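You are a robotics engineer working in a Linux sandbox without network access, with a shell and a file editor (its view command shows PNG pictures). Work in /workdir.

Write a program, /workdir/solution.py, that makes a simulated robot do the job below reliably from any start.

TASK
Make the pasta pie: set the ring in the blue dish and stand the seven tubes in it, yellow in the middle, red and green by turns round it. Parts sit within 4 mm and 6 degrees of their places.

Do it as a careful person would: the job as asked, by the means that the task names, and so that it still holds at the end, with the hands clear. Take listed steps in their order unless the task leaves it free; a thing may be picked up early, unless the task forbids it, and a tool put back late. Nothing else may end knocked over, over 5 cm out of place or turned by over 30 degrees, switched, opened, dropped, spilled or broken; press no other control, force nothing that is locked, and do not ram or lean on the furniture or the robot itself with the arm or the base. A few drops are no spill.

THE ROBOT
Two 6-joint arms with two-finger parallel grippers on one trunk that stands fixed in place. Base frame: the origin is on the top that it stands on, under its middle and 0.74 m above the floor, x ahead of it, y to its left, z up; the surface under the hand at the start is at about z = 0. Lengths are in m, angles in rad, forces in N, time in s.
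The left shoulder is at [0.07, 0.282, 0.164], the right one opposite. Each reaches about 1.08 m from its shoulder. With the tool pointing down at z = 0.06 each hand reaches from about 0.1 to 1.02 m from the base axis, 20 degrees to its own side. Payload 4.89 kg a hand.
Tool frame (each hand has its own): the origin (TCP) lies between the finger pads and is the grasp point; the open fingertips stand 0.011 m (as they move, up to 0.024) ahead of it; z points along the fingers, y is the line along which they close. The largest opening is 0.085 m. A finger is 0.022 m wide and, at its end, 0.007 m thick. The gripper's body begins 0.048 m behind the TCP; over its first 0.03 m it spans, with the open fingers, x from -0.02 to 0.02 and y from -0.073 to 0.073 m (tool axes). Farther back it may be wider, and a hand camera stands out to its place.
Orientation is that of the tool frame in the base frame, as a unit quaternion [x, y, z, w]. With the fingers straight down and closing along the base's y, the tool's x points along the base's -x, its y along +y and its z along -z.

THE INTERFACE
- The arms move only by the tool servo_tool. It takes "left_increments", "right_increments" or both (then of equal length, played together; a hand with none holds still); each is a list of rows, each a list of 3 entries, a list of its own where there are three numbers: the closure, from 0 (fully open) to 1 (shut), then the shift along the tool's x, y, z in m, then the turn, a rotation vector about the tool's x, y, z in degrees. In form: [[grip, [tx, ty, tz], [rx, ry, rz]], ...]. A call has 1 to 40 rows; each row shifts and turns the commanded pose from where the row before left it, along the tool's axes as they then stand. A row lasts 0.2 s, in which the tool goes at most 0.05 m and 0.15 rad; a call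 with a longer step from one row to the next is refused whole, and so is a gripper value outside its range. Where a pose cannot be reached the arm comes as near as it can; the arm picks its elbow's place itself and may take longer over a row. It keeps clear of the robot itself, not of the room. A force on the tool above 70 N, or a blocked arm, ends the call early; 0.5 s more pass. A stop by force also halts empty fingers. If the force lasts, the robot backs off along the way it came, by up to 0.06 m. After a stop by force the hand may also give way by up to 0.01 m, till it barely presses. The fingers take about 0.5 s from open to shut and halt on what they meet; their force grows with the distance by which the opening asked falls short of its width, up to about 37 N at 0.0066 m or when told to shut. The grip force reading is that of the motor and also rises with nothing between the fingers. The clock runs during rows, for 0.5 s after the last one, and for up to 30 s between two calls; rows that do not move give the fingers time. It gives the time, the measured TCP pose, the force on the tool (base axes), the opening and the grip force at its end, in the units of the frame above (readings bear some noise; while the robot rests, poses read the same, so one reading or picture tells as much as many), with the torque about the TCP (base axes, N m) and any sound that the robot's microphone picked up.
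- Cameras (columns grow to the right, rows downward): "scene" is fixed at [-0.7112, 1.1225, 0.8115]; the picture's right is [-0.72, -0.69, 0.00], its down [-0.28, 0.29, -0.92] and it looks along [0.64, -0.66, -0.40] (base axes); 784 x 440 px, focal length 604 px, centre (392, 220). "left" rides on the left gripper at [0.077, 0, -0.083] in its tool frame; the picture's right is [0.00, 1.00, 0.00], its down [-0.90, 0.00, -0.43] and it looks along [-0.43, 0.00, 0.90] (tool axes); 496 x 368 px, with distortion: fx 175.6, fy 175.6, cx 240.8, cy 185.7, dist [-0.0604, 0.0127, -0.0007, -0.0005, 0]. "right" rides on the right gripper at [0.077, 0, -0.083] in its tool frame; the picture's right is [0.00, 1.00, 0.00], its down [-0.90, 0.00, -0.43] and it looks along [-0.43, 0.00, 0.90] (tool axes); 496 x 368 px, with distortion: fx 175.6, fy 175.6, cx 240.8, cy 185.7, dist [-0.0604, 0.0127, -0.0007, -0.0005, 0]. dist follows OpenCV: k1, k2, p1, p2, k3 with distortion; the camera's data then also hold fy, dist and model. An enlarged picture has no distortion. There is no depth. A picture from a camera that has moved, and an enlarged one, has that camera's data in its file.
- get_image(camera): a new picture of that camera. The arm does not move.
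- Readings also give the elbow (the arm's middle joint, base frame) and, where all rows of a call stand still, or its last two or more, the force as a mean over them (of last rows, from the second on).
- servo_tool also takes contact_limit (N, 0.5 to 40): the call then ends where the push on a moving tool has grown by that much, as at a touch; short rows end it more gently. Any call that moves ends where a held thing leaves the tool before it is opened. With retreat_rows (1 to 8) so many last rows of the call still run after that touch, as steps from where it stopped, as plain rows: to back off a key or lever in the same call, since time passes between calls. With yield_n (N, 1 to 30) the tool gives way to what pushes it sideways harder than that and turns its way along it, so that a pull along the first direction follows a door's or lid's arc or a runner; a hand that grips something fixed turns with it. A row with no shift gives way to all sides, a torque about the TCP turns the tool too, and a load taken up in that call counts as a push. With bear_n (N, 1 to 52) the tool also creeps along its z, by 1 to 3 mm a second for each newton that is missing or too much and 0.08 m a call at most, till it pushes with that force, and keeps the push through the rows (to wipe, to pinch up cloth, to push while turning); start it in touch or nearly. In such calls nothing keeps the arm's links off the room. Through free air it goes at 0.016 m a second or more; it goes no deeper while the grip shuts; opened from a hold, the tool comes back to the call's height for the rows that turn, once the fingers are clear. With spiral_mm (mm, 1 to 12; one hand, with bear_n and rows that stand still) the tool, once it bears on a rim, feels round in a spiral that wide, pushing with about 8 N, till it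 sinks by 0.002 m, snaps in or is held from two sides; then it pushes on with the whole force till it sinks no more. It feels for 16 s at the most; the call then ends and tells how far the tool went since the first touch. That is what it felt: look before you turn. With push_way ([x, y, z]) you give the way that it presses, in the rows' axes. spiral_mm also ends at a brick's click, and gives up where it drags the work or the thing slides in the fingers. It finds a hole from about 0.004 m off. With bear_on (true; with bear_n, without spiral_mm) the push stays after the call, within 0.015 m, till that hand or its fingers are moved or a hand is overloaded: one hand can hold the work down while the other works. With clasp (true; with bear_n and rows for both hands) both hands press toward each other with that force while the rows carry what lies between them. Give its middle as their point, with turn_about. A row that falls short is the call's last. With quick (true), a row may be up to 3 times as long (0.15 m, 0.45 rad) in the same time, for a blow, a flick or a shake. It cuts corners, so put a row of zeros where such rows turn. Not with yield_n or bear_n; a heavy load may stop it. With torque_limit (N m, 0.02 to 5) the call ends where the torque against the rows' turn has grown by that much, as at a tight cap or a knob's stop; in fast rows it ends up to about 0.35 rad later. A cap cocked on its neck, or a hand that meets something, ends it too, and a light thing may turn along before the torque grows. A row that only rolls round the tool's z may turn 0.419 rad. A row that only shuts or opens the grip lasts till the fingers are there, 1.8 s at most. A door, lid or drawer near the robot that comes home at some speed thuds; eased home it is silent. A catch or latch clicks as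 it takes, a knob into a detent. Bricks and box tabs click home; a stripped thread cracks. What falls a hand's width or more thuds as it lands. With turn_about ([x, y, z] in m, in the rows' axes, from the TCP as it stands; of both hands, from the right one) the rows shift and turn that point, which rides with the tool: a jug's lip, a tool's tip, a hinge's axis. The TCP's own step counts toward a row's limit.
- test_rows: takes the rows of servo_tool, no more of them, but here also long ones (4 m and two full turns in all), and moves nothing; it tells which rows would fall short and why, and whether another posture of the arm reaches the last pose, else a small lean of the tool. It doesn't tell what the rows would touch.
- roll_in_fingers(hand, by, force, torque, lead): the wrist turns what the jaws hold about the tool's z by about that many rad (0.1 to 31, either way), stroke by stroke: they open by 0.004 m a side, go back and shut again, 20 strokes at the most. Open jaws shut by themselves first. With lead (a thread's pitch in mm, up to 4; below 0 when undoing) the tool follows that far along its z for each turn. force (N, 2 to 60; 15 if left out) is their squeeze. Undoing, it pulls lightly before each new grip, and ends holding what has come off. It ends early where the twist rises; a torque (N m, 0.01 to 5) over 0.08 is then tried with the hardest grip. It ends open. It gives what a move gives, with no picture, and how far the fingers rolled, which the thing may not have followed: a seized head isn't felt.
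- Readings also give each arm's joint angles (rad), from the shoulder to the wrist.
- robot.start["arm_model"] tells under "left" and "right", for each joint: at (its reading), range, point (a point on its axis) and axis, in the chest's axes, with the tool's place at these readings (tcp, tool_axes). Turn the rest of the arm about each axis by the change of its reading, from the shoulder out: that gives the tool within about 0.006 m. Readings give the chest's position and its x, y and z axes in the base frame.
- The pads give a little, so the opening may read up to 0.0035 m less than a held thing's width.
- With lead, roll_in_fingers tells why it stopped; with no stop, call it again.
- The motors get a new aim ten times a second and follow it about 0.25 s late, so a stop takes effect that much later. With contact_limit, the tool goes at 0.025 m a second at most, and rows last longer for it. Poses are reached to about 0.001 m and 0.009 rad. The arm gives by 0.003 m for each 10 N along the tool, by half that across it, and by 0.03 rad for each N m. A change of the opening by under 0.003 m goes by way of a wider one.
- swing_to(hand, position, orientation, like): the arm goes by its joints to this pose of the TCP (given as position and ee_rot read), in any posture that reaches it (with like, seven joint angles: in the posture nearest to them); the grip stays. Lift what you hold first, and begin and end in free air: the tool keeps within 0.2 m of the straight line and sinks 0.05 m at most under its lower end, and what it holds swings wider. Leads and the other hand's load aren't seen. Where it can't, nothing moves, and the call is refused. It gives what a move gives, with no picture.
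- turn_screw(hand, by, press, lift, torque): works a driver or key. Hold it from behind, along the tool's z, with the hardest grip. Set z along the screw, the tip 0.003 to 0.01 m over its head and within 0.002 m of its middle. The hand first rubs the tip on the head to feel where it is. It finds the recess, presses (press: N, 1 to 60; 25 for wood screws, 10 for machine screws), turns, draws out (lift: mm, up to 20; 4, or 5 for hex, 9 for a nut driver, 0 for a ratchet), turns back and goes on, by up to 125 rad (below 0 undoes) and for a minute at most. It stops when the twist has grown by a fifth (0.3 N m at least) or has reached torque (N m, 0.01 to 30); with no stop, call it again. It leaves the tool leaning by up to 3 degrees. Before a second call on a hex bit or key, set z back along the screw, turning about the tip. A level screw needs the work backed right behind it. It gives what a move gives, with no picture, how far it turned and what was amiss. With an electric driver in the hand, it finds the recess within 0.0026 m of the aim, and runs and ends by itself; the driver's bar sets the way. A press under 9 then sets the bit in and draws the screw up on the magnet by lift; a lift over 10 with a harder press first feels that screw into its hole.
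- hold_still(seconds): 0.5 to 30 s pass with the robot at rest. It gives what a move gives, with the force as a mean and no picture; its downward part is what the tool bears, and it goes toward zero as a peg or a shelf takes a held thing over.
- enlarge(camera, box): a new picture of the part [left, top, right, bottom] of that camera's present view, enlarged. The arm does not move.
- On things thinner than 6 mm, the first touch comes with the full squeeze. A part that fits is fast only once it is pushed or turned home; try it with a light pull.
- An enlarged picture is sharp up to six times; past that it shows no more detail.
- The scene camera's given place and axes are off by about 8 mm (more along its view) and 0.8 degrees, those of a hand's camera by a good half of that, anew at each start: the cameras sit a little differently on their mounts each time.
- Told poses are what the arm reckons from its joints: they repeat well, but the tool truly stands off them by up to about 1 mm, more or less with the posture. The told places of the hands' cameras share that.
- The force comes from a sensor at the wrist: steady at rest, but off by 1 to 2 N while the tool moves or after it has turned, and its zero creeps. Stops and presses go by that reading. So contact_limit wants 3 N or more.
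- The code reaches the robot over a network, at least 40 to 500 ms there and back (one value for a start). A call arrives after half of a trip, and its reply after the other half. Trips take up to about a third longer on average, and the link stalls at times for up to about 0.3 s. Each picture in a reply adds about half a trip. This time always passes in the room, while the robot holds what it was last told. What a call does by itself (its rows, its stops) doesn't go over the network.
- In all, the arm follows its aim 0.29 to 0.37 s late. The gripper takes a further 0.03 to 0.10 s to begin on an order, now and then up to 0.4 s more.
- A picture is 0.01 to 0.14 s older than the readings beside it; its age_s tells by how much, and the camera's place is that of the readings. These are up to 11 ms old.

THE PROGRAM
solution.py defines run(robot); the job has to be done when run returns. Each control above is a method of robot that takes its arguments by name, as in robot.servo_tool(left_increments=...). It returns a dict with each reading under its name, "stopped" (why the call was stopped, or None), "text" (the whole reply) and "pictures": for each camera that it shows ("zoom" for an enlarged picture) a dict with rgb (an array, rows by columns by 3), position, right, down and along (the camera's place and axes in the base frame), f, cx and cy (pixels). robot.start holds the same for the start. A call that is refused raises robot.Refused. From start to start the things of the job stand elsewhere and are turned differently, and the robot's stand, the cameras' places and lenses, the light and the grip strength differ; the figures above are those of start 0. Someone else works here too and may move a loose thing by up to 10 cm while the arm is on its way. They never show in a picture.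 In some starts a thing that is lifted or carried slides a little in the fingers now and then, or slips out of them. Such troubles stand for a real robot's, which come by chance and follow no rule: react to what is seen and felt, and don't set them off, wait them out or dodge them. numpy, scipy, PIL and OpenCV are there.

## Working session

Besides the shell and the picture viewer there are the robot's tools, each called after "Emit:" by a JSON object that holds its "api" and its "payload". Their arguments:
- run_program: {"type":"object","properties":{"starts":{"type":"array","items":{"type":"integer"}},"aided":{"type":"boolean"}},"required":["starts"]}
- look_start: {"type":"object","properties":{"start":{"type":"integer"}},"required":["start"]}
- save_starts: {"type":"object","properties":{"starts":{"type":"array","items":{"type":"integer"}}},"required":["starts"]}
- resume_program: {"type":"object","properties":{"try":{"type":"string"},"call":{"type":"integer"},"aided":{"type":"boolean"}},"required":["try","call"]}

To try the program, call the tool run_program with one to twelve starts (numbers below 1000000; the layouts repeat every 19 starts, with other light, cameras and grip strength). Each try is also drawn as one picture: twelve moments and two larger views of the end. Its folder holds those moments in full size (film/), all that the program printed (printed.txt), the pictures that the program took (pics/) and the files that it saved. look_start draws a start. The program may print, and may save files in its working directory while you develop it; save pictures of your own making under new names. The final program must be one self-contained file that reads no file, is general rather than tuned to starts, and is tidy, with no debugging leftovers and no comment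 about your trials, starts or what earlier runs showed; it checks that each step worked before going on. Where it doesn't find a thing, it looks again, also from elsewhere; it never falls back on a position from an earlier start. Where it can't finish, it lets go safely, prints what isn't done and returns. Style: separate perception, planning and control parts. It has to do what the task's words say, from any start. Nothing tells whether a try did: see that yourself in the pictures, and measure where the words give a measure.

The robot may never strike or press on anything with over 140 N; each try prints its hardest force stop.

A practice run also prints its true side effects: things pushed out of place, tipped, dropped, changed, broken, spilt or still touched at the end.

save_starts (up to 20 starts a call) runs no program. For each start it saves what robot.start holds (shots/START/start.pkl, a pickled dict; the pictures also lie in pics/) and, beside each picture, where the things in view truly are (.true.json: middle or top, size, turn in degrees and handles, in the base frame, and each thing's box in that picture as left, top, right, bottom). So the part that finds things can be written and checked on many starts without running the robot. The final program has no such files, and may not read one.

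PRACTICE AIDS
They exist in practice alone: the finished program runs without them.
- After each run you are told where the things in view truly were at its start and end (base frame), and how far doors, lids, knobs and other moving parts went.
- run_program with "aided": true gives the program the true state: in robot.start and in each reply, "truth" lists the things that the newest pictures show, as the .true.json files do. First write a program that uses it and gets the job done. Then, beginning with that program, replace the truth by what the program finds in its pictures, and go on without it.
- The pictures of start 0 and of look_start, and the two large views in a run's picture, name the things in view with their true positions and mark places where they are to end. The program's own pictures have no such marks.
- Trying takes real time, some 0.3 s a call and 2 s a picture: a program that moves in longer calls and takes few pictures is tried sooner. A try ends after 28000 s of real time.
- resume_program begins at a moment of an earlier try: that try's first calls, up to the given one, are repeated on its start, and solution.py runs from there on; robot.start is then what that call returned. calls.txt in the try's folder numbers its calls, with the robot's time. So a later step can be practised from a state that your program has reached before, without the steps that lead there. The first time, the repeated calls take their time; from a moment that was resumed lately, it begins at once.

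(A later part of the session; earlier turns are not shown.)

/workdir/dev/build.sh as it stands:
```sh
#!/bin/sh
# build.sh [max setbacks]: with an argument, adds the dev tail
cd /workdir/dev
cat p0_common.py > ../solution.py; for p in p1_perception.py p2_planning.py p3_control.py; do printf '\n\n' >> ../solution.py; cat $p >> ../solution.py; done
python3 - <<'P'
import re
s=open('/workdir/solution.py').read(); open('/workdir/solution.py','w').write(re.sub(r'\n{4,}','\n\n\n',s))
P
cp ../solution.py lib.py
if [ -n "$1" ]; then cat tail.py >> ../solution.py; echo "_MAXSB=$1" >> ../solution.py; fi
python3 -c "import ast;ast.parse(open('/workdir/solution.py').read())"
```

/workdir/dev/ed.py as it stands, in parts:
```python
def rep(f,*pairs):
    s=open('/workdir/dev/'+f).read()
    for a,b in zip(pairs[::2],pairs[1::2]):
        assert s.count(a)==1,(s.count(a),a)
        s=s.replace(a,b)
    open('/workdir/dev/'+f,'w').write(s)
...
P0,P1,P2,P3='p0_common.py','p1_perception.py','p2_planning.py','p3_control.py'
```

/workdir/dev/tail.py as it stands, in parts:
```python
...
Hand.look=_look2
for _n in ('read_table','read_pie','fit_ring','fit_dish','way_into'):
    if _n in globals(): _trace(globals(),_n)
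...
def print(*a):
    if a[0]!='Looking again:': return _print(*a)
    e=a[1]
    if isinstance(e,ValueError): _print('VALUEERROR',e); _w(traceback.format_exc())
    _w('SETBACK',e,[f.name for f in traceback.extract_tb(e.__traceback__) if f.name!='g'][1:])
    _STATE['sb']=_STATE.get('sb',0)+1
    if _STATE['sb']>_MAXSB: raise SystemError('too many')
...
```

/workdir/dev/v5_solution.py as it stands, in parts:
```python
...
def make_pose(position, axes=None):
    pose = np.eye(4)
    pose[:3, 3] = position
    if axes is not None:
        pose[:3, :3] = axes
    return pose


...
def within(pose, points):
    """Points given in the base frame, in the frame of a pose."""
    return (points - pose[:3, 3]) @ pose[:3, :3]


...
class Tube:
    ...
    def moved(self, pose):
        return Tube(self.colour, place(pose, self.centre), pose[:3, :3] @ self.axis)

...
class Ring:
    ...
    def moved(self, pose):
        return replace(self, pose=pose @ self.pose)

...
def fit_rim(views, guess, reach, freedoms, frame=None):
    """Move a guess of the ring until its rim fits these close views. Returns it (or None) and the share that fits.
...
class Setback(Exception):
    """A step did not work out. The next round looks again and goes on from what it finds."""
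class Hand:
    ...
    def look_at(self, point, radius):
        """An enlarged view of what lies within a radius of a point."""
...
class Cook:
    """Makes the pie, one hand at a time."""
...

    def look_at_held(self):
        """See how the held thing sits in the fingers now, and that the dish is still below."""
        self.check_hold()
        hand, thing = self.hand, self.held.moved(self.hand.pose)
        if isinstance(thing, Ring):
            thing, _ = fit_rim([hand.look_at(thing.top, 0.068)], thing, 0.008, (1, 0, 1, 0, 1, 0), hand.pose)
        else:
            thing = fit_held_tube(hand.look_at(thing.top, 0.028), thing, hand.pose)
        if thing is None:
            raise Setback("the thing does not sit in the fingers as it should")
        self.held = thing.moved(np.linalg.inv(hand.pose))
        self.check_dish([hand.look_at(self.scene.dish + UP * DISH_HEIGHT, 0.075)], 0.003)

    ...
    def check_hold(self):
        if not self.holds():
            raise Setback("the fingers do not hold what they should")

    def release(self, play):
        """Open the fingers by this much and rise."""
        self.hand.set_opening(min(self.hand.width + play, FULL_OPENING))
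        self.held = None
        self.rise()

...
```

View /workdir/dev/mz.png

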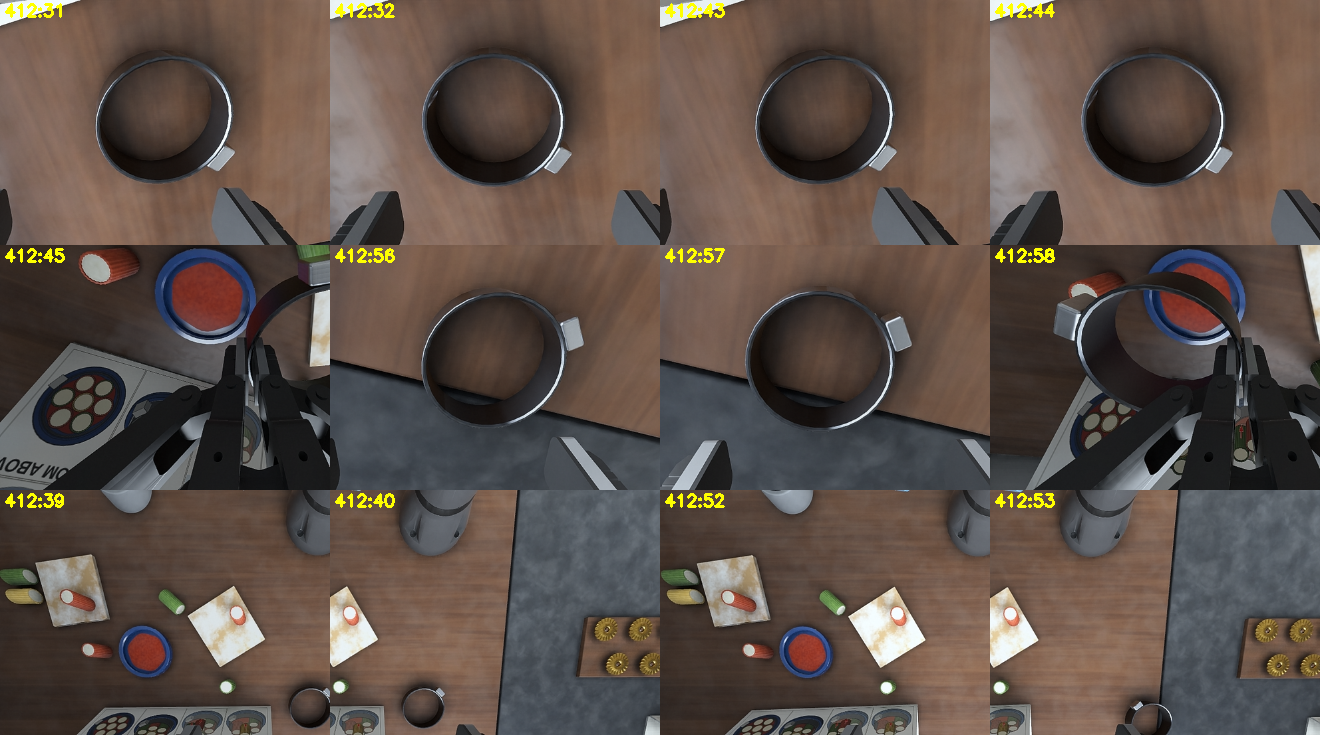

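```bash
cd /workdir/dev; cat p2_planning.py
```

```text
# =============================================================================
# Planning
# =============================================================================

SAFE_HEIGHT = 0.36  # of the TCP: above the leaflet
HOVER_HEIGHT = 0.135  # of the TCP: what it carries passes over all that stands on the table
TUBE_BITE, RING_BITE = 0.011, 0.017  # how far the fingertips reach below a thing's top
RELEASE_OPENING = 0.0345
NO_LOAD = np.zeros((0, 3))


class Arm:
    """Where an arm's links lie for given poses of its tool, with the elbow up."""

    def __init__(self, model, chest):
        points, axes = np.array(model["point"]) + chest, np.array(model["axis"])
        self.foot = points[0]
        self.knuckle_length = abs((points[6] - points[5]) @ axes[5])
        wrist = points[5] + axes[5] * ((points[6] - points[5]) @ axes[5])
        self.tool_length = np.linalg.norm(model["tcp"] + chest - wrist)
        self.offset = (wrist - self.foot) @ axes[1]
        self.upper, self.fore = (np.linalg.norm(np.cross(points[b] - points[a], axes[1])) for a, b in ((1, 3), (3, 4)))
        self.most_roll = model["range"][6][1] - 8 * DEG

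    def wrist(self, positions, fingers):
        """The wrist's place, the bearing of the arm's plane and the tool's x at no roll (not yet of unit length)."""
        wrist = positions - fingers * self.tool_length
        x, y, _ = (wrist - self.foot).T
        bearing = np.arctan2(y, x) - np.arcsin(np.clip(self.offset / np.hypot(x, y), -1, 1))
        return wrist, bearing, np.cross(heading(bearing + np.pi / 2), fingers)

    def roll(self, poses):
        _, _, unrolled = self.wrist(poses[:, :3, 3], poses[:, :3, 2])
        return np.arctan2(-(unrolled * poses[:, :3, 1]).sum(1), (unrolled * poses[:, :3, 0]).sum(1))

    def links(self, poses):
        """The links as (one end, other end, radius), and how awkward each posture is (inf: out of reach)."""
        positions, fingers = poses[:, :3, 3], poses[:, :3, 2]
        wrist, bearing, unrolled = self.wrist(positions, fingers)
        ahead, aside = heading(bearing), heading(bearing + np.pi / 2) * self.offset
        knuckle = wrist + unit(unrolled) * self.knuckle_length
        out, up = ((knuckle - self.foot) * ahead).sum(1), (knuckle - self.foot)[:, 2]
        span = np.hypot(out, up)
        rise = np.arctan2(up, out) + np.arccos(
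            np.clip((self.upper ** 2 + span ** 2 - self.fore ** 2) / (2 * self.upper * span), -1, 1))
        elbow = self.foot + self.upper * (ahead * np.cos(rise)[:, None] + UP * np.sin(rise)[:, None])
        links = [(self.foot + 0.3 * aside, self.foot + 1.1 * aside, 0.062),
                 (self.foot + aside, elbow + aside, 0.052),
                 (elbow, elbow + 1.1 * aside, 0.062),
                 (elbow, knuckle - aside, 0.045),
                 (knuckle - aside, knuckle, 0.045),
                 (knuckle + unit(unrolled) * 0.015, wrist, 0.045),
                 (wrist - fingers * 0.015, positions - fingers * 0.115, 0.042)]
        bend, roll = np.linalg.norm(unrolled, axis=1), np.abs(self.roll(poses))
        awkward = (ramp(span, 0.4, 0.15) + ramp(span, 0.55, 0.85) + ramp(bend, 0.7, 0.3) + ramp(out, 0.2, 0.0)
                   + ramp(-np.sign(self.foot[1]) * positions[:, 1], 0.12, 0.35) + 0.03 * roll ** 2)
        possible = ((span > 0.15) & (span < 0.97 * (self.upper + self.fore)) & (bend > 0.3) & (roll < self.most_roll)
                    & (level_gap(wrist, self.foot) > abs(self.offset) + 0.025) & (np.abs(bearing) < 110 * DEG))
        return links, np.where(possible, awkward, np.inf)

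    def sweep(self, start, goal, vias=()):
        """Poses from start to goal past these points, with the wrist rolling evenly within its range."""
        corners = np.array([start[:3, 3], *vias, goal[:3, 3]])
        along = np.r_[0.0, np.cumsum(np.linalg.norm(np.diff(corners, axis=0), axis=1) + 1e-9)]
        first, last = self.roll(np.array([start, goal]))
        swing = abs(last - first) + 1.5 * np.linalg.norm(goal[:3, 2] - start[:3, 2])
        shares = np.linspace(0, 1, int(max(along[-1] / 0.035, swing / 0.1)) + 2)[1:]
        positions = np.stack([np.interp(shares * along[-1], along, column) for column in corners.T], -1)
        fingers = unit(start[:3, 2] + shares[:, None] * (goal[:3, 2] - start[:3, 2]))
        unrolled = unit(self.wrist(positions, fingers)[2])
        return [make_pose(position, np.c_[x, np.cross(z, x), z] @ turn(UP * roll))
                for position, x, z, roll in zip(positions, unrolled, fingers, first + shares * (last - first))]


@dataclass
class Solid:
    """A box of these half sizes; with a radius, a round wall of this half thickness and half height."""
    pose: np.ndarray
    half: tuple
    radius: float = None

    def distance(self, points):
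        """Negative inside; in a thin wall the depth counts for more, lest going through it seem slight."""
        local = within(self.pose, points)
        if self.radius is not None:
            local = np.stack([np.hypot(local[..., 0], local[..., 1]) - self.radius, local[..., 2]], -1)
        beyond = np.abs(local) - self.half
        depth = np.maximum(-beyond.max(-1), 0) * max(0.005 / min(self.half), 1)
        return np.linalg.norm(np.maximum(beyond, 0), axis=-1) - depth


def rod(a, b, radius):
    a, b = np.asarray(a, float), np.asarray(b, float)
    return Solid(make_pose((a + b) / 2, tipped(unit(b - a))), (radius, np.linalg.norm(b - a) / 2), 0.0)


def low_solids(scene, but=None):
    """The things on the table."""
    solids = [Solid(board, BOARD_HALF) for board in scene.boards]
    solids += [Solid(tube.pose, (TUBE_RADIUS, TUBE_LENGTH / 2), 0.0)
               for tube in scene.loose + scene.in_dish if tube is not but]
    if scene.dish is not None:
        solids += [rod(scene.dish, scene.dish + UP * DISH_FLOOR, DISH_RADIUS),
                   Solid(make_pose(scene.dish), ((DISH_RADIUS - DISH_BORE) / 2, DISH_HEIGHT),
                         (DISH_RADIUS + DISH_BORE) / 2)]
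    if scene.ring not in (None, but):
        pose = scene.ring.pose
        solids.append(Solid(pose @ make_pose(UP * RING_HEIGHT / 2), (RING_WALL / 2, RING_HEIGHT / 2), RING_RADIUS))
        if scene.ring.clasp_seen:
            solids.append(Solid(pose @ make_pose([CLASP_REACH, 0.0, RING_HEIGHT - CLASP_HALF[2]]), CLASP_HALF))
    return solids


def tall_solids(scene, arms):
    """The robot's mast and feet, the walls at the table's far and right edges, and the leaflet."""
    solids = [rod([0, 0, 0], [0, 0, 0.06], 0.048), rod([0, 0, 0], [0, 0, 1.2], 0.022),
              Solid(make_pose([-0.015, 0.0, 0.08]), (0.078, 0.025, 0.03))]
    solids += [rod(arm.foot * [1, 1, 0], arm.foot + UP * 0.07, 0.07) for arm in arms]
    if scene.table is not None:
        solids += [Solid(make_pose(scene.table + [TABLE_HALF[0] + 1.02, 0.0, 0.0]), (1, 3, 3)),
                   Solid(make_pose(scene.table - [0.0, TABLE_HALF[1] + 1, 0.0]), (3, 1, 3))]
    if scene.leaflet is not None:
        ridge = leaflet_point(0.0, LEAFLET_LENGTH + 0.01)
        for foot in (np.zeros(3), np.array([LEAFLET_DEPTH, 0.0, 0.0])):
            solids.append(Solid(scene.leaflet @ make_pose((foot + ridge) / 2, tipped(unit(ridge - foot))),
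                                (0.005, LEAFLET_WIDTH / 2 + 0.008, np.linalg.norm(ridge - foot) / 2)))
    return solids


def hand_cloud(opening):
    """Points all over the gripper, and the margin that each is to keep."""
    def filled(box, step):
        return lattice(*(np.linspace(low, high, int((high - low) / step) + 2) for low, high in box))

    boxes, tip = hand_boxes(opening), fingertip(opening)
    points = np.vstack([filled(box, 0.018) for box in boxes]
                       + [filled((x, y, (end, end)), 0.003) for x, y, (_, end) in boxes if end > tip - 0.01])
    points = np.unique(points, axis=0)
    return points, np.interp(points[:, 2], [-0.05, -0.01], [0.005, 0.0])


def beads(links, count=7):
    """Spheres along links: their middles (pose by sphere) and their radii."""
    shares = np.linspace(0, 1, count)[:, None]
    middles = np.concatenate([a[:, None] + shares * (b - a)[:, None] for a, b, _ in links], axis=1)
    return middles, np.repeat([radius for _, _, radius in links], count)


def rest_pose(scene, arm, spot):
    """Where an idle arm waits so as to leave room above the dish and above this spot."""
    side = np.sign(arm.foot[1])
    corner = scene.table + [0.3, 0.57 if side > 0 else -0.33, 0.0]
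    places = [corner + UP * SAFE_HEIGHT, [0.5, 0.3 * side, SAFE_HEIGHT], [0.5, 0.2 * side, SAFE_HEIGHT]]
    if side > 0:
        places.append(corner + UP * (HOVER_HEIGHT + 0.03))  # here the elbow leans farthest out
    poses = np.array([make_pose(position, pointing_down()) for position in places])
    middles, radii = beads(arm.links(poses)[0])
    room = np.minimum([np.hypot(level_gap(middles, point), np.maximum(middles[..., 2] - 0.42, 0)) - radii
                       for point in (spot, scene.dish)], 0.13)
    return poses[np.argmax(room.min((0, 2)) + 0.1 * room.mean((0, 2)))]


def hover_over(pose):
    return shifted(pose, UP * max(HOVER_HEIGHT - pose[2, 3], 0.05))


@dataclass
class Visit:
    """A pose of the tool among the things on the table, reached straight from above."""
    pose: np.ndarray
    opening: float
    cost: float = 0.0
    rest_pitch: float = 0.0  # of a grasp: the tool's pitch when the thing is set down
    width: float = 2 * TUBE_RADIUS  # of a grasp: what the fingers are to find
    route: list = None  # to the pose above it


class Planner:
    """Finds clear ways for one arm, while the other one keeps its pose."""

    def __init__(self, scene, arm, other_arm, other_pose, but=None):
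        self.scene, self.arm = scene, arm
        self.low, self.tall = low_solids(scene, but), tall_solids(scene, [arm, other_arm])
        self.other_arm = [rod(place(other_pose, UP * -0.12), place(other_pose, UP * 0.02), 0.095)]
        for (a,), (b,), radius in other_arm.links(other_pose[None])[0]:
            beyond = unit(b - a) * radius * 0.8
            self.other_arm.append(rod(a - beyond, b + beyond, radius))

    def clearance(self, poses, opening, load=NO_LOAD):
        """For each pose, the least gap that the arm, the hand and its load keep (-inf: out of reach)."""
        poses = np.asarray(poses)
        gaps = np.full(len(poses), -np.inf)
        possible = np.isfinite(self.arm.links(poses)[1])
        poses = poses[possible]
        links, _ = self.arm.links(poses)
        cloud, margins = hand_cloud(opening)
        hand = np.vstack([cloud, load]) @ poses[:, :3, :3].transpose(0, 2, 1) + poses[:, None, :3, 3]
        (inner, inner_radii), (outer, outer_radii) = beads(links[:2]), beads(links[2:])
        points, margins = np.hstack([hand, outer]), np.r_[margins, np.zeros(len(load)), outer_radii + 0.012]
        distances = np.min([solid.distance(points) for solid in self.other_arm], axis=0)
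        distances[:, :len(cloud)] -= 0.01  # the robot itself keeps its hands this much farther off
        distances = np.min([distances, points[..., 2]] + [solid.distance(points) for solid in self.tall], axis=0)
        low = points[..., 2] - margins < 0.11
        distances[low] = np.min([distances[low]] + [solid.distance(points[low]) for solid in self.low], axis=0)
        wrist, wrist_radii = beads(links[4:] + [(links[-1][1], poses[:, :3, 3], 0.04)], 4)
        own = np.linalg.norm(inner[:, :, None] - wrist[:, None], axis=-1) - inner_radii[:, None] - wrist_radii
        gaps[possible] = np.minimum((distances - margins).min(1, initial=1), own.min((1, 2), initial=1) - 0.01)
        return gaps

    def routes(self, start, goal, opening, load=NO_LOAD):
        """Ways through free air from start to goal, as lists of poses: direct, or round the robot's front, or high."""
        a, b = start[:3, 3], goal[:3, 3]
        level, high, front = max(a[2], b[2]), max(a[2], b[2], SAFE_HEIGHT), 0.3
        detours = ([],
                   [[*a[:2], level], [*b[:2], level]],
                   [[front, (a[1] + b[1]) / 4, level]],
                   [[front, a[1] / 2, level], [front, b[1] / 2, min(a[2], b[2])]],
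                   [[*a[:2], high], [*b[:2], high]],
                   [[front, a[1] / 2, a[2]], [front, b[1] / 2, b[2]]],
                   [[front, (a[1] + b[1]) / 4, (level + high) / 2]],
                   [[front, (a[1] + b[1]) / 4, high]],
                   [[*a[:2], high], [front, (a[1] + b[1]) / 4, high], [*b[:2], high]])
        at_start, at_goal = self.clearance([start, goal], opening, load)
        least = max(min(0.003, at_start, at_goal) - 0.002, -0.02)
        for vias in detours:
            poses = self.arm.sweep(start, goal, vias)
            if self.clearance(poses, opening, load)[0 if np.isfinite(at_start) else 3:].min(initial=at_goal) >= least:
                yield poses

    def ways_out(self, start, load=NO_LOAD):
        """Short straight ways from a tight place into freer air, the best first; none if it is not tight."""
        at_start = self.clearance([start], FULL_OPENING, load)[0]
        if at_start > 0.008:
            return []
        ways = [steps(start, shifted(start, 0.06 * direction), 0.011, 1)
                for direction in unit(lattice([-1, 0, 1], [-1, 0, 1], [0.1, 1]))]
        gaps = np.array([self.clearance(way, FULL_OPENING, load) for way in ways])
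        return [ways[k] for k in np.argsort(-gaps[:, -1]) if min(gaps[k].min() + 0.002, gaps[k, -1]) > at_start]

    def rate(self, wishes):
        """The gap that each of these visits keeps, and its whole cost."""
        poses, openings = np.array([wish.pose for wish in wishes]), np.array([wish.opening for wish in wishes])
        gaps = np.zeros(len(wishes))
        for opening in set(openings):
            gaps[openings == opening] = self.clearance(poses[openings == opening], opening)
        costs = np.interp(gaps, [-0.002, 0.001, 0.004, 0.015], [8, 2, 0.3, 0]) + [wish.cost for wish in wishes]
        return gaps, costs + self.arm.links(poses.reshape(-1, 4, 4))[1]

    def visits(self, start, wishes, load=NO_LOAD):
        """Those of the wished visits that can be made from the start, best first, once for each clear route."""
        gaps, costs = self.rate(wishes)
        for k in np.argsort(costs):
            if gaps[k] < -0.002:
                continue
            wish, hover = wishes[k], hover_over(wishes[k].pose)
            descent = self.clearance(steps(wish.pose, hover, 0.008, 1), wish.opening)
            if descent.min() < min(gaps[k], 0.003) - 0.001 or self.clearance([hover], FULL_OPENING, load)[0] < 0:
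                continue
            for route in self.routes(start, hover, wish.opening if len(load) else FULL_OPENING, load):
                yield replace(wish, cost=costs[k], route=route)

    def resting_places(self, start, load, pitch):
        """Wished visits that bring the load to rest on free spots of the table, with the tool at this pitch."""
        spots = table_points(self.scene, 0.035, 0.06)
        spots = spots[spots[:, 0] > 0.18 + 0.2 * np.abs(spots[:, 1])]
        room = np.min([solid.distance(spots + UP * 0.005) for solid in self.low + self.tall], axis=0)
        headroom = np.min([solid.distance(spots + UP * 0.2) for solid in self.tall], axis=0)
        above = np.array([make_pose(spot + UP * 0.06, pointing_down()) for spot in spots])
        reach = np.ptp(load @ pointing_down(0.0, pitch).T, axis=0)[:2].max() / 2
        costs = (level_gap(spots, start[:3, 3]) + level_gap(spots, self.scene.dish) + self.arm.links(above)[1]
                 + ramp(headroom, 0.15, 0.08) + 0.5 * ramp(room - reach, 0.06, 0.02)
                 + np.where(room - reach > 0.02, 0, np.inf))
        wishes = []
        for k, yaw in itertools.product(np.argsort(costs)[:min(40, np.isfinite(costs).sum())], round_about(12)):
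            axes = pointing_down(yaw, pitch)
            turned = load @ axes.T
            foot = np.r_[turned.mean(0)[:2], turned[:, 2].min()]
            wishes.append(Visit(make_pose(spots[k] - foot, axes), 0.064, costs[k]))
        return wishes

    def set_downs(self, start, held, pitch, used):
        """Visits that set the held thing down: best where it is easy to take again, and away from spots used before."""
        wishes = self.resting_places(start, held.surface(), pitch)
        resting = make_pose(np.zeros(3), pointing_down(0.0, pitch))
        grasps = sorted(grasps_of(held.moved(resting)), key=lambda grasp: grasp.cost)[:8]
        moves = [wish.pose @ np.linalg.inv(resting) for wish in wishes]
        again = [self.rate([replace(grasp, pose=move @ grasp.pose) for move in moves])[1] for grasp in grasps]
        for wish, cost in zip(wishes, np.min(again, axis=0)):
            wish.cost += min(cost, 12) + 0.5 * sum(level_gap(wish.pose[:3, 3], spot) < 0.07 for spot in used)
        return self.visits(start, wishes, held.surface())

    def pick_ups(self, start, thing, misses):
        """Visits that grasp a thing such that it can be set down again; those like earlier misses come last."""
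        grasps, dead_ends = grasps_of(thing), set()
        for grasp, miss in itertools.product(grasps, misses):
            if level_gap(grasp.pose[:3, 3], miss[:3, 3]) < 0.1:
                grasp.cost += 0.5 + (np.sum(grasp.pose[:3, :3] * miss[:3, :3]) > 1 + 2 * np.cos(40 * DEG))
        for grasp in self.visits(start, grasps):
            hover, load, pitch = grasp.route[-1], within(grasp.pose, thing.surface()), grasp.rest_pitch
            if pitch in dead_ends:
                continue
            if pitch == 0 or next(self.visits(hover, self.resting_places(hover, load, pitch), load), None):
                yield grasp
            else:
                dead_ends.add(pitch)


def grasps_of(thing):
    return ring_grasps(thing) if isinstance(thing, Ring) else tube_grasps(thing)


def grasp_at(tip, axes, width):
    """The tool's pose that brings the fingertips to this point, once they have closed."""
    return make_pose(tip - axes[:, 2] * fingertip(width), axes)


def ring_grasps(ring):
    """Grasps of the ring's wall, clear of its clasp: from above at best, with little roll left to do, else aslant."""
    grasps = []
    bearings = round_about(24)[3:-2] if ring.clasp_seen else round_about(24)
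    pitches = np.array([0, 20, 35, -20, -35]) * DEG
    for bearing, side, opening, pitch in itertools.product(bearings, (-1, 1), (0.03, 0.016), pitches):
        yaw = bearing + side * np.pi / 2
        axes = ring.pose[:3, :3] @ pointing_down(yaw, pitch)
        pinched = place(ring.pose, heading(bearing) * RING_RADIUS + UP * (RING_HEIGHT - RING_BITE / 3))
        pose = grasp_at(pinched + axes[:, 2] * RING_BITE * 2 / 3, axes, RING_WALL)
        cost = 0.2 * wrapped(CLASP_BEARING + yaw) ** 2 if pitch == 0 else 4 + pitch ** 2
        grasps.append(Visit(pose, opening, cost + (opening < 0.03), pitch, RING_WALL))
    return grasps


def tube_grasps(tube):
    """Grasps of a tube: from its end at best, else aslant to stand it up, else square on to move it.

    Among close neighbours, the fingers open less and may take it near their edge.
    """
    grasps = []
    pitches = np.array([0, 20, 35, 45, 55, 65, 90, -20, -35, -45, -55, -65, -90]) * DEG
    for end, spin, pitch in itertools.product((tube, replace(tube, axis=-tube.axis)), round_about(24), pitches):
        axes = end.pose[:3, :3] @ pointing_down(spin, pitch)
        lean, slant = np.arccos(np.clip(-axes[2, 2], -1, 1)), abs(np.sin(pitch))
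        if lean > 56 * DEG or abs(axes[2, 1]) > 0.55:
            continue
        cost = lean ** 2 + 2 * abs(axes[2, 1])
        fits = [(0.02, 0.008, 0.0, 0.0), (0.009, 0.008, 0.0, 0.5), (0.005, 0.004, 0.0, 1.5)]
        if pitch == 0:
            fits += [(0.004, 0.0, aside, 4 + 300 * abs(aside)) for aside in (-0.0075, -0.005, 0.005, 0.0075)]
        for play, bite, aside, tight in fits:
            width = 2 * TUBE_RADIUS
            if slant < 0.99:
                tip = end.top - end.axis * (TUBE_BITE + 0.005 * slant) + axes @ [aside, 0.0, bite * slant]
                grasps.append(Visit(grasp_at(tip, axes, width), width + play,
                                    cost + tight + 3 * (slant > 0) + 0.6 * pitch ** 2, pitch))
                continue
            for turned, width in ((axes, width), (axes @ turn(UP * np.pi / 2), TUBE_LENGTH)):
                grasps.append(Visit(grasp_at(tube.centre + axes[:, 2] * bite, turned, width), width + play,
                                    cost + tight + 7.5, width=width))
    return grasps


# --- The pie ------------------------------------------------------------------

def ring_is_seated(scene):
    ring = scene.ring
    return (ring is not None and level_gap(ring.centre, scene.dish) < 0.003 and ring.axis[2] > np.cos(3 * DEG)
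            and abs(ring.pose[2, 3] - DISH_FLOOR) < 0.0025)


def ring_is_set(scene):
    leeway = 6 * DEG if scene.in_dish else 3 * DEG
    return ring_is_seated(scene) and abs(wrapped(scene.ring.bearing - CLASP_BEARING)) < leeway


def slots(scene):
    """The colour and the centre of each tube of the pie, midway between those that the dish and the ring give."""
    middle = np.r_[(scene.ring.centre + scene.dish)[:2] / 2, DISH_FLOOR + TUBE_LENGTH / 2]
    clasp = CLASP_BEARING + wrapped(scene.ring.bearing - CLASP_BEARING) / 2
    return [(colour, middle if bearing is None else middle + TUBE_PITCH * heading(clasp + bearing * DEG))
            for colour, bearing in RECIPE]


def fills(tube, slot, leeway):
    colour, centre = slot
    return tube.colour == colour and tube.upright and np.linalg.norm(tube.centre - centre) < leeway


def unfilled_slots(scene):
    return [number for number, slot in enumerate(slots(scene))
            if not any(fills(tube, slot, TOLERANCE) for tube in scene.in_dish)]


def empty_slots(scene):
    return [number for number, (_, centre) in enumerate(slots(scene))
            if all(level_gap(tube.surface(), centre).min() > 0.009 < level_gap(tube.centre, centre)
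                   for tube in scene.in_dish)]


def strays(scene, leeway):
    """The tubes in the dish that are not in a place of theirs, the uppermost first."""
    places = slots(scene) if ring_is_set(scene) else []
    return sorted((tube for tube in scene.in_dish if not any(fills(tube, slot, leeway) for slot in places)),
                  key=lambda tube: -tube.centre[2])


def correction(scene, tube):
    """The level shift that takes a tube to the nearest place in the pie."""
    return min(((centre - tube.centre) * [1, 1, 0] for _, centre in slots(scene)), key=np.linalg.norm)


def touches(point, drag):
    """Visits that bring the shut fingertips to a point, at best with their width along the drag that is to follow."""
    bearing = np.arctan2(drag[1], drag[0])
    return [Visit(grasp_at(point, pointing_down(bearing + off), 0.0), 0.0, 3 * abs(np.sin(off)))
            for off in round_about(12)]


def in_the_way(scene, stray):
    """What may have to come out before a stray can be taken: the other tubes, the nearest first, and the ring."""
    tubes = sorted(scene.in_dish, key=lambda tube: level_gap(tube.centre, stray.centre))[1:]
    if scene.ring is not None and level_gap(scene.ring.centre, stray.centre) < 2 * RING_RADIUS:
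        return tubes + [scene.ring]
    return tubes


def undone(scene):
    """What the pie still lacks, in words."""
    if not ring_is_set(scene):
        return ["the ring is not set in the dish", "the tubes do not stand in it"]
    lacking = [RECIPE[number][0] for number in unfilled_slots(scene)]
    return [f"{colour} tubes not in place: {lacking.count(colour)}" for colour in COLOURS if colour in lacking]


def way_into(scene, centre):
    """For the slot with this centre: where a tube passes the tops of the others, then the ring's rim, then stands."""
    offsets = np.arange(-0.005, 0.00501, 0.0001)
    spots = centre + lattice(offsets, offsets, [0.0])
    off = level_gap(spots, centre)
    to_ring = RING_RADIUS - RING_WALL / 2 - TUBE_RADIUS - level_gap(spots, scene.ring.centre)
    to_tubes = np.min([off + 1] + [level_gap(spots, tube.centre) - 2 * TUBE_RADIUS for tube in scene.in_dish], axis=0)
    merits = (np.minimum(to_tubes, 0.0025) - 0.05 * off,
              np.minimum(np.minimum(to_ring, 3 * to_tubes + 0.0015), 0.002) - 0.05 * off,
              np.minimum(np.minimum(to_ring, to_tubes), 0.0004) - 0.2 * off - (off > 0.0015))
    return [spots[np.argmax(merit)] for merit in merits]


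def holding_upright(held, centre, yaw):
    """The tool's pose that holds a tube, given in the tool's frame, upright at this centre."""
    axes = pointing_down(yaw)
    axes = tipped(axes @ held.axis).T @ axes
    return make_pose(centre - axes @ held.centre, axes)


def insertions(held, seat, yaws):
    """Visits that stand a tube on its seat or, where the fingers have no room, let it slide the last bit."""
    wishes = []
    for yaw in yaws:
        pose = holding_upright(held, seat, yaw)
        lowest = place(pose, hand_cloud(RELEASE_OPENING)[0])[:, 2].min()
        lift = max(DISH_FLOOR + TUBE_LENGTH + 0.0015 - lowest, 0.0)
        wishes += [Visit(pose, RELEASE_OPENING), Visit(shifted(pose, UP * lift), RELEASE_OPENING, 1.5)]
    return wishes
```

```bash
cd /workdir; cat > solution.py <<'EOF'
def run(robot):
    r = robot.get_image(camera="scene")
    print(robot.start["left_position"], robot.start["left_width"])
    t = r["truth"]
    print([{k: v for k, v in x.items() if k != "box"} for x in (t if isinstance(t, list) else sum(t.values(), [])) if "ring" in str(x) or "leaflet" in str(x)])
EOF
```

```text
(no output)
```

Emit:
{"api": "resume_program", "payload": {"try": "039_start412", "call": 131, "aided": true}}

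```text
start 412: the program ran to its end; ended at 190 s after 1 calls; force stops 0; side effects: none; picture: runs/040_start412/film.png
truly, at the start (base frame, m): baking ring middle [0.486, 0.413, 0.017], turned 135.0 degrees; filled pasta tube middle [0.23, -0.249, 0.015], turned -179.0 degrees; filled pasta tube middle [0.278, 0.238, 0.034], turned -50.0 degrees; filled pasta tube middle [0.436, 0.209, 0.024], turned 137.0 degrees; filled pasta tube middle [0.353, -0.091, 0.024], turned -144.0 degrees; filled pasta tube middle [0.243, 0.084, 0.015], turned 138.0 degrees; filled pasta tube middle [0.247, -0.111, 0.034], turned -82.0 degrees; filled pasta tube middle [0.189, -0.254, 0.015], turned -177.0 degrees; leaflet middle [0.587, 0.102, 0.133], turned -90.0 degrees; iron pie dish middle [0.355, 0.011, 0.009], turned -90.0 degrees; floured board middle [0.217, -0.147, 0.005], turned -82.0 degrees; floured board middle [0.297, 0.206, 0.005], turned -59.0 degrees
truly, at the end (base frame, m): baking ring middle [0.572, 0.441, 0.017], turned 137.0 degrees; filled pasta tube middle [0.23, -0.249, 0.015], turned -179.0 degrees; filled pasta tube middle [0.278, 0.238, 0.034], turned -50.0 degrees; filled pasta tube middle [0.436, 0.209, 0.024], turned 137.0 degrees; filled pasta tube middle [0.353, -0.091, 0.024], turned -144.0 degrees; filled pasta tube middle [0.243, 0.084, 0.015], turned 138.0 degrees; filled pasta tube middle [0.247, -0.111, 0.034], turned -82.0 degrees; filled pasta tube middle [0.189, -0.254, 0.015], turned -177.0 degrees; leaflet middle [0.587, 0.102, 0.133], turned -90.0 degrees; floured board middle [0.297, 0.206, 0.005], turned -59.0 degrees; iron pie dish middle [0.355, 0.011, 0.009], turned -90.0 degrees
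[0.5378, 0.4066, 0.0408] 0.0304
[{'name': 'baking ring', 'centre': [0.572, 0.441, 0.017], 'size': [0.112, 0.099, 0.034], 'yaw': 137.0, 'tilt': 0, 'foot_top_z': [0.0, 0.034]}, {'name': 'leaflet', 'centre': [0.587, 0.102, 0.133], 'size': [0.42, 0.193, 0.265], 'yaw': -90.0, 'tilt': 0, 'foot_top_z': [0.0, 0.265]}]
```

Emit:
{"api": "resume_program", "payload": {"try": "039_start412", "call": 135, "aided": true}}

```text
start 412: the program ran to its end; ended at 201 s after 1 calls; force stops 0; side effects: pp ring is still touched; picture: runs/041_start412/film.png
truly, at the start (base frame, m): baking ring middle [0.486, 0.413, 0.017], turned 135.0 degrees; filled pasta tube middle [0.23, -0.249, 0.015], turned -179.0 degrees; filled pasta tube middle [0.278, 0.238, 0.034], turned -50.0 degrees; filled pasta tube middle [0.436, 0.209, 0.024], turned 137.0 degrees; filled pasta tube middle [0.353, -0.091, 0.024], turned -144.0 degrees; filled pasta tube middle [0.243, 0.084, 0.015], turned 138.0 degrees; filled pasta tube middle [0.247, -0.111, 0.034], turned -82.0 degrees; filled pasta tube middle [0.189, -0.254, 0.015], turned -177.0 degrees; leaflet middle [0.587, 0.102, 0.133], turned -90.0 degrees; iron pie dish middle [0.355, 0.011, 0.009], turned -90.0 degrees; floured board middle [0.217, -0.147, 0.005], turned -82.0 degrees; floured board middle [0.297, 0.206, 0.005], turned -59.0 degrees
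truly, at the end (base frame, m): baking ring middle [0.309, 0.095, 0.111], turned -146.0 degrees; filled pasta tube middle [0.23, -0.249, 0.015], turned -179.0 degrees; filled pasta tube middle [0.278, 0.238, 0.034], turned -50.0 degrees; filled pasta tube middle [0.436, 0.209, 0.024], turned 137.0 degrees; filled pasta tube middle [0.353, -0.091, 0.024], turned -144.0 degrees; filled pasta tube middle [0.243, 0.084, 0.015], turned 138.0 degrees; filled pasta tube middle [0.247, -0.111, 0.034], turned -82.0 degrees; filled pasta tube middle [0.189, -0.254, 0.015], turned -177.0 degrees; iron pie dish middle [0.355, 0.011, 0.009], turned -90.0 degrees; floured board middle [0.297, 0.206, 0.005], turned -59.0 degrees; leaflet middle [0.586, 0.07, 0.133], turned -88.0 degrees; floured board middle [0.217, -0.147, 0.005], turned -82.0 degrees
[0.3341, 0.0548, 0.1349] 0.004
[{'name': 'baking ring', 'centre': [0.309, 0.095, 0.111], 'size': [0.112, 0.099, 0.034], 'yaw': -146.0, 'tilt': 1, 'foot_top_z': [0.093, 0.129]}, {'name': 'leaflet', 'centre': [0.586, 0.07, 0.133], 'size': [0.42, 0.193, 0.265], 'yaw': -88.0, 'tilt': 0, 'foot_top_z': [0.0, 0.265]}]
```

```bash
cd /workdir/dev; ./build.sh; cmp ../solution.py v5_solution.py && echo restored; cat ed.py; grep -n "def fit_ring" -A32 p1_perception.py; grep -n "def table_points" -A8 p1_perception.py
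```

```text
restored
def rep(f,*pairs):
    s=open('/workdir/dev/'+f).read()
    for a,b in zip(pairs[::2],pairs[1::2]):
        assert s.count(a)==1,(s.count(a),a)
        s=s.replace(a,b)
    open('/workdir/dev/'+f,'w').write(s)
def sub(f,a,b,new):
    s=open('/workdir/dev/'+f).read()
    i=s.index(a); j=s.index(b,i+1) if b else len(s)
    open('/workdir/dev/'+f,'w').write(s[:i]+new+s[j:])
P0,P1,P2,P3='p0_common.py','p1_perception.py','p2_planning.py','p3_control.py'
293:def fit_ring(views, scene, near, reach):
294-    """The ring whose centre is near this point, flat or aslant; None if it is not there."""
295-    fits = []
296-    for lean in (np.zeros(3), *heading(round_about(5)) * 0.3):
297-        fits.append(fit_rim(views, ring_at(near, unit(UP + lean)), reach, (1, 1, 1, 1, 1, 0)))
298-        if fits[-1][1] > 0.7:
299-            break
300-    ring, share = max(fits, key=lambda fit: fit[1])
301-    if ring is None or blue_share(views, ring) > 0.4 * share:
302-        return None
303-    floor = DISH_FLOOR if in_the_dish(scene, ring.centre) else 0.0
304-    if abs(ring.pose[2, 3] - floor) < 0.003 and ring.axis[2] > np.cos(3.5 * DEG):
305-        ring = fit_rim(views, Ring(make_pose(np.r_[ring.top[:2], floor])), 0.003, (1, 1, 0, 0, 0, 0))[0] or ring
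306-    return with_clasp(views, ring)
307-
308-
309-def with_clasp(views, ring):
310-    """The ring, turned to where the bright top of its clasp stands out from the rim."""
311-    def outline(inset):
312-        x, y = CLASP_HALF[:2] - inset
313-        edge = np.vstack([lattice([-0.002, 0.001, 0.004], [-y, y], [0]), lattice([x], [-0.007, 0, 0.007], [0])])
314-        return place(ring.pose, laid_out(lattice([0], [0], bearings), edge + [CLASP_REACH, 0.0, RING_HEIGHT]))
315-
316-    def brightness(inset):
317-        return np.hstack([view.sample("log red", outline(inset)) + view.sample("log blue", outline(inset))
318-                          for view in views])
319-
320-    bearings = round_about(720)
321-    rises = [brightness(inset) - brightness(-inset) for inset in (0.0007, 0.002)]
322-    merits = sum(mean_seen(np.sign(rise) * np.sqrt(np.abs(rise)), least=6) for rise in rises)
323-    return Ring(ring.pose @ make_pose(np.zeros(3), turn(UP * bearings[np.argmax(merits)])))
324-
325-
382:def table_points(scene, step, margin):
383-    """A grid over the table, clear of the leaflet and of the robot's feet."""
384-    points = scene.table + lattice(*(np.arange(margin - half, half - margin, step) for half in TABLE_HALF), [0.0])
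385-    feet = np.array([[0.0, 0.0], [0.06, 0.42], [0.06, -0.42]])
386-    free = level_gap(points[:, None], feet).min(1) > 0.04 + margin
387-    return points[free & clear_of_leaflet(points, scene.leaflet, margin)]
388-
389-
390-def find_dish(views):
```

```bash
cd /workdir/dev; python3 - <<'EOF'
from ed import *
rep(P1,'''def with_clasp(views, ring):''','''def fit_held_ring(view, guess, tool):
    """The ring with its wall between the fingers, where it may slide and swing (or None), and the share that fits."""
    return fit_rim([view], guess, 0.008, (1, 0, 1, 0, 1, 0), tool)


def with_clasp(views, ring):''')
rep(P3,'''fit_rim([hand.look_at(thing.top, 0.068)], thing, 0.008, (1, 0, 1, 0, 1, 0), hand.pose)''','''fit_held_ring(hand.look_at(thing.top, 0.068), thing, hand.pose)''',
'''        self.check_hold()
        hand.misses.pop()
''','''        self.check_hold()
        if isinstance(thing, Ring) and self.has_far_wall(thing):
            self.release(0.013)
            raise Setback("the ring is not where it was")
        hand.misses.pop()
''',
'''    def look_at_held(self):''','''    def has_far_wall(self, ring):
        """Whether the ring lies on the wrong side of the shut fingers, as when it was moved at the last moment."""
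        hand, tool = self.hand, self.hand.pose
        across = ring.moved(make_pose(-2 * within(tool, ring.centre)[1] * tool[:3, 1]))
        here, there = (fit_held_ring(hand.look_at(guess.top, 0.068), guess, tool)[1] for guess in (ring, across))
        return there > here

    def look_at_held(self):''')
s=open('tail.py').read().replace("('read_table','read_pie','fit_ring','fit_dish','way_into')","('read_table','read_pie','fit_ring','fit_dish','way_into','fit_held_ring')"); open('tail.py','w').write(s)
EOF
./build.sh 12
cat >> ../solution.py <<'EOF'
def _stop(self): raise SystemError('ring set')
Cook.add_tube=_stop
EOF
awk 'length>120' lib.py
```

```text
(no output)
```

Emit:
{"api": "run_program", "payload": {"starts": [412,403,301,406], "aided": true}}

```text
start 412: the program ran to its end; ended at 156 s after 111 calls; force stops 0; side effects: none; picture: runs/042_start412/film.png
truly, at the start (base frame, m): baking ring middle [0.486, 0.413, 0.017], turned 135.0 degrees; filled pasta tube middle [0.23, -0.249, 0.015], turned -179.0 degrees; filled pasta tube middle [0.278, 0.238, 0.034], turned -50.0 degrees; filled pasta tube middle [0.436, 0.209, 0.024], turned 137.0 degrees; filled pasta tube middle [0.353, -0.091, 0.024], turned -144.0 degrees; filled pasta tube middle [0.243, 0.084, 0.015], turned 138.0 degrees; filled pasta tube middle [0.247, -0.111, 0.034], turned -82.0 degrees; filled pasta tube middle [0.189, -0.254, 0.015], turned -177.0 degrees; leaflet middle [0.587, 0.102, 0.133], turned -90.0 degrees; iron pie dish middle [0.355, 0.011, 0.009], turned -90.0 degrees; floured board middle [0.217, -0.147, 0.005], turned -82.0 degrees; floured board middle [0.297, 0.206, 0.005], turned -59.0 degrees
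truly, at the end (base frame, m): baking ring middle [0.354, 0.006, 0.025], turned -110.0 degrees; filled pasta tube middle [0.23, -0.249, 0.015], turned -179.0 degrees; filled pasta tube middle [0.278, 0.238, 0.034], turned -50.0 degrees; filled pasta tube middle [0.436, 0.209, 0.024], turned 137.0 degrees; filled pasta tube middle [0.353, -0.091, 0.024], turned -144.0 degrees; filled pasta tube middle [0.243, 0.084, 0.015], turned 138.0 degrees; filled pasta tube middle [0.247, -0.111, 0.034], turned -82.0 degrees; filled pasta tube middle [0.189, -0.254, 0.015], turned -177.0 degrees; iron pie dish middle [0.355, 0.011, 0.009], turned -90.0 degrees; floured board middle [0.217, -0.147, 0.005], turned -82.0 degrees; leaflet middle [0.587, 0.102, 0.133], turned -90.0 degrees; floured board middle [0.297, 0.206, 0.005], turned -59.0 degrees
CRASH SystemError('ring set')
setbacks 0

start 403: the program ran to its end; ended at 173 s after 121 calls; force stops 0; side effects: none; picture: runs/042_start403/film.png
truly, at the start (base frame, m): baking ring middle [0.216, 0.276, 0.017], turned -121.0 degrees; filled pasta tube middle [0.515, -0.303, 0.024], turned 150.0 degrees; filled pasta tube middle [0.152, -0.008, 0.024], turned -80.0 degrees; filled pasta tube middle [0.405, -0.015, 0.015], turned -171.0 degrees; filled pasta tube middle [0.325, -0.171, 0.015], turned 15.0 degrees; filled pasta tube middle [0.219, -0.086, 0.024], turned 111.0 degrees; filled pasta tube middle [0.456, -0.166, 0.024], turned 121.0 degrees; filled pasta tube middle [0.244, -0.224, 0.024], turned 113.0 degrees; leaflet middle [0.605, -0.046, 0.133], turned -95.0 degrees; floured board middle [0.355, -0.264, 0.005], turned -90.0 degrees; floured board middle [0.38, 0.094, 0.005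], turned -82.0 degrees; iron pie dish middle [0.355, -0.089, 0.009], turned -90.0 degrees
truly, at the end (base frame, m): baking ring middle [0.353, -0.094, 0.025], turned -109.0 degrees; filled pasta tube middle [0.515, -0.303, 0.024], turned 150.0 degrees; filled pasta tube middle [0.405, -0.015, 0.015], turned -171.0 degrees; filled pasta tube middle [0.325, -0.172, 0.015], turned 16.0 degrees; filled pasta tube middle [0.219, -0.086, 0.024], turned 111.0 degrees; filled pasta tube middle [0.456, -0.166, 0.024], turned 121.0 degrees; filled pasta tube middle [0.244, -0.224, 0.024], turned 113.0 degrees; iron pie dish middle [0.355, -0.089, 0.009], turned -90.0 degrees; floured board middle [0.355, -0.264, 0.005], turned -90.0 degrees; floured board middle [0.38, 0.094, 0.005], turned -82.0 degrees; leaflet middle [0.605, -0.046, 0.133], turned -95.0 degrees
CRASH SystemError('ring set')
setbacks 0

start 301: the program ran to its end; ended at 158 s after 111 calls; force stops 0; side effects: none; picture: runs/042_start301/film.png
truly, at the start (base frame, m): baking ring middle [0.425, 0.347, 0.017], turned -171.0 degrees; filled pasta tube middle [0.458, -0.323, 0.015], turned 98.0 degrees; filled pasta tube middle [0.189, 0.178, 0.024], turned 76.0 degrees; filled pasta tube middle [0.404, 0.071, 0.015], turned 9.0 degrees; filled pasta tube middle [0.305, -0.187, 0.034], turned 63.0 degrees; filled pasta tube middle [0.43, -0.176, 0.015], turned 100.0 degrees; leaflet middle [0.569, -0.03, 0.133], turned -91.0 degrees; floured board middle [0.34, -0.238, 0.005], turned -74.0 degrees; iron pie dish middle [0.305, -0.039, 0.009], turned -90.0 degrees; floured board middle [0.346, 0.162, 0.005], turned -80.0 degrees
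truly, at the end (base frame, m): baking ring middle [0.304, -0.045, 0.025], turned -109.0 degrees; filled pasta tube middle [0.458, -0.323, 0.015], turned 98.0 degrees; filled pasta tube middle [0.189, 0.178, 0.024], turned 76.0 degrees; filled pasta tube middle [0.404, 0.071, 0.015], turned 9.0 degrees; filled pasta tube middle [0.305, -0.187, 0.034], turned 63.0 degrees; filled pasta tube middle [0.113, -0.027, 0.024], turned 141.0 degrees; filled pasta tube middle [0.43, -0.176, 0.015], turned 100.0 degrees; filled pasta tube middle [0.152, -0.13, 0.024], turned 13.0 degrees; iron pie dish middle [0.305, -0.039, 0.009], turned -90.0 degrees; floured board middle [0.34, -0.238, 0.005], turned -74.0 degrees; leaflet middle [0.569, -0.03, 0.133], turned -91.0 degrees; floured board middle [0.346, 0.162, 0.005], turned -80.0 degrees
CRASH SystemError('ring set')
setbacks 0

start 406: the program ran to its end; ended at 212 s after 121 calls; force stops 0; side effects: none; picture: runs/042_start406/film.png
truly, at the start (base frame, m): baking ring middle [0.205, 0.283, 0.017], turned 119.0 degrees; filled pasta tube middle [0.312, -0.298, 0.034], turned 59.0 degrees; filled pasta tube middle [0.147, -0.007, 0.024], turned -6.0 degrees; filled pasta tube middle [0.364, 0.038, 0.034], turned 80.0 degrees; filled pasta tube middle [0.19, -0.066, 0.024], turned -166.0 degrees; filled pasta tube middle [0.291, -0.229, 0.034], turned -87.0 degrees; filled pasta tube middle [0.432, -0.426, 0.024], turned -78.0 degrees; leaflet middle [0.586, -0.051, 0.133], turned -79.0 degrees; floured board middle [0.362, 0.083, 0.005], turned -86.0 degrees; iron pie dish middle [0.355, -0.089, 0.009], turned -90.0 degrees
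truly, at the end (base frame, m): baking ring middle [0.353, -0.094, 0.025], turned -109.0 degrees; filled pasta tube middle [0.312, -0.298, 0.034], turned 59.0 degrees; filled pasta tube middle [0.147, -0.007, 0.024], turned -6.0 degrees; filled pasta tube middle [0.364, 0.038, 0.034], turned 80.0 degrees; filled pasta tube middle [0.166, -0.306, 0.015], turned 118.0 degrees; filled pasta tube middle [0.19, -0.066, 0.024], turned -166.0 degrees; filled pasta tube middle [0.291, -0.229, 0.034], turned -87.0 degrees; filled pasta tube middle [0.432, -0.426, 0.024], turned -78.0 degrees; iron pie dish middle [0.355, -0.089, 0.009], turned -90.0 degrees; floured board middle [0.256, -0.258, 0.005], turned -69.0 degrees; leaflet middle [0.586, -0.051, 0.133], turned -79.0 degrees; floured board middle [0.362, 0.083, 0.005], turned -86.0 degrees
CRASH SystemError('ring set')
setbacks 0
```

```bash
cd /workdir/runs; for d in 042_*; do echo == $d; grep -E "fit_held_ring|SETBACK|look_closely" $d/trace.txt | sed 's/ \+/ /g' | cut -c1-200; done
```

```text
== 042_start301
 88 119.7 look_closely ring[431. 350.4 0. ] b0.0 t[0. 0.] -> ring[431.2 346.7 0. ] b-171.0 t[0. 0.] 
 95 137.3 fit_held_ring v32 ring[431.2 346.7 0. ] b-171.0 t[0. 0.] [474.1 366. 41.2] -> [ring[430.7 347.9 0.2] b-171.0 t[ 0.3 -0.7], 0.5583] 
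 96 137.3 fit_held_ring v33 ring[517.1 384.9 -0.1] b-171.0 t[0. 0.] [474.1 366. 41.2] -> [None, 0.0083] 
 100 145.4 fit_held_ring v34 ring[306.2 -39.4 94.6] b-109.9 t[-0.1 0.1] [310.2 8.5 135.5] -> [ring[305.9 -39.4 93.4] b-109.9 t[0. 0.1], 0.5667] 
== 042_start403
 96 132.5 look_closely ring[218.6 284.5 0. ] b0.0 t[0. 0.] -> ring[218.5 280.6 0. ] b-120.5 t[0. 0.] 
 103 148.9 fit_held_ring v34 ring[218.5 280.6 0. ] b-120.5 t[0. 0.] [230.1 233.5 41. ] -> [ring[217.1 280.2 -1.1] b-120.5 t[-0.5 -0.1], 0.5833] 
 104 148.9 fit_held_ring v35 ring[243.1 186.6 0.4] b-120.5 t[0. 0.] [230.1 233.5 41. ] -> [None, 0.0250] 
 108 155.2 fit_held_ring v36 ring[353.9 -88.9 93. ] b-110.0 t[-0.1 0.1] [ 374.1 -132.4 134.1] -> [ring[352.7 -89.5 92.2] b-110.0 t[-0.3 -0. ], 0.5750] 
== 042_start406
 96 162.2 look_closely ring[200.1 278. 0.8] b0.0 t[0. 0.] -> ring[208.1 278.2 0. ] b118.5 t[0. 0.] 
 103 177.8 fit_held_ring v34 ring[208.1 278.2 0. ] b118.5 t[0. 0.] [219.2 231.4 40.5] -> [ring[207.5 278.1 -0.9] b118.5 t[0.4 0.1], 0.5667] 
 104 177.8 fit_held_ring v35 ring[230.5 184.5 0.1] b118.5 t[0. 0.] [219.2 231.4 40.5] -> [None, 0.0000] 
 108 190.0 fit_held_ring v36 ring[355.8 -87.8 94.4] b-109.7 t[0.1 0.2] [383.2 -48.2 135.3] -> [ring[356.7 -88.4 92.6] b-109.7 t[-0.6 0.7], 0.5750] 
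== 042_start412
 88 115.8 look_closely ring[483.7 407.9 5.8] b0.0 t[0. 0.] -> ring[489.2 407.8 0. ] b135.0 t[0. 0.] 
 95 133.3 fit_held_ring v32 ring[489.2 407.8 0. ] b135.0 t[0. 0.] [537.7 408.3 41.7] -> [ring[489.2 407.8 -1.1] b135.0 t[-0. 0.3], 0.5417] 
 96 133.3 fit_held_ring v33 ring[586.2 407.8 -0.1] b135.0 t[0. 0.] [537.7 408.3 41.7] -> [None, 0.0000] 
 100 142.6 fit_held_ring v34 ring[354.8 11.8 93.5] b-110.2 t[-0.1 -0. ] [334.6 55.3 134.5] -> [ring[355.4 12. 91.5] b-110.2 t[-0.4 -0.1], 0.5500] 
```

```bash
cd /workdir/dev; cat >> ../solution.py <<'EOF'
_far=Cook.has_far_wall; _once=[]
def _far2(self,ring):
    if not _once:
        _once.append(1); tool=self.hand.pose
        ring=ring.moved(make_pose(-2*within(tool,ring.centre)[1]*tool[:3,1]))
    return _far(self,ring)
Cook.has_far_wall=_far2
EOF
```

```text
(no output)
```

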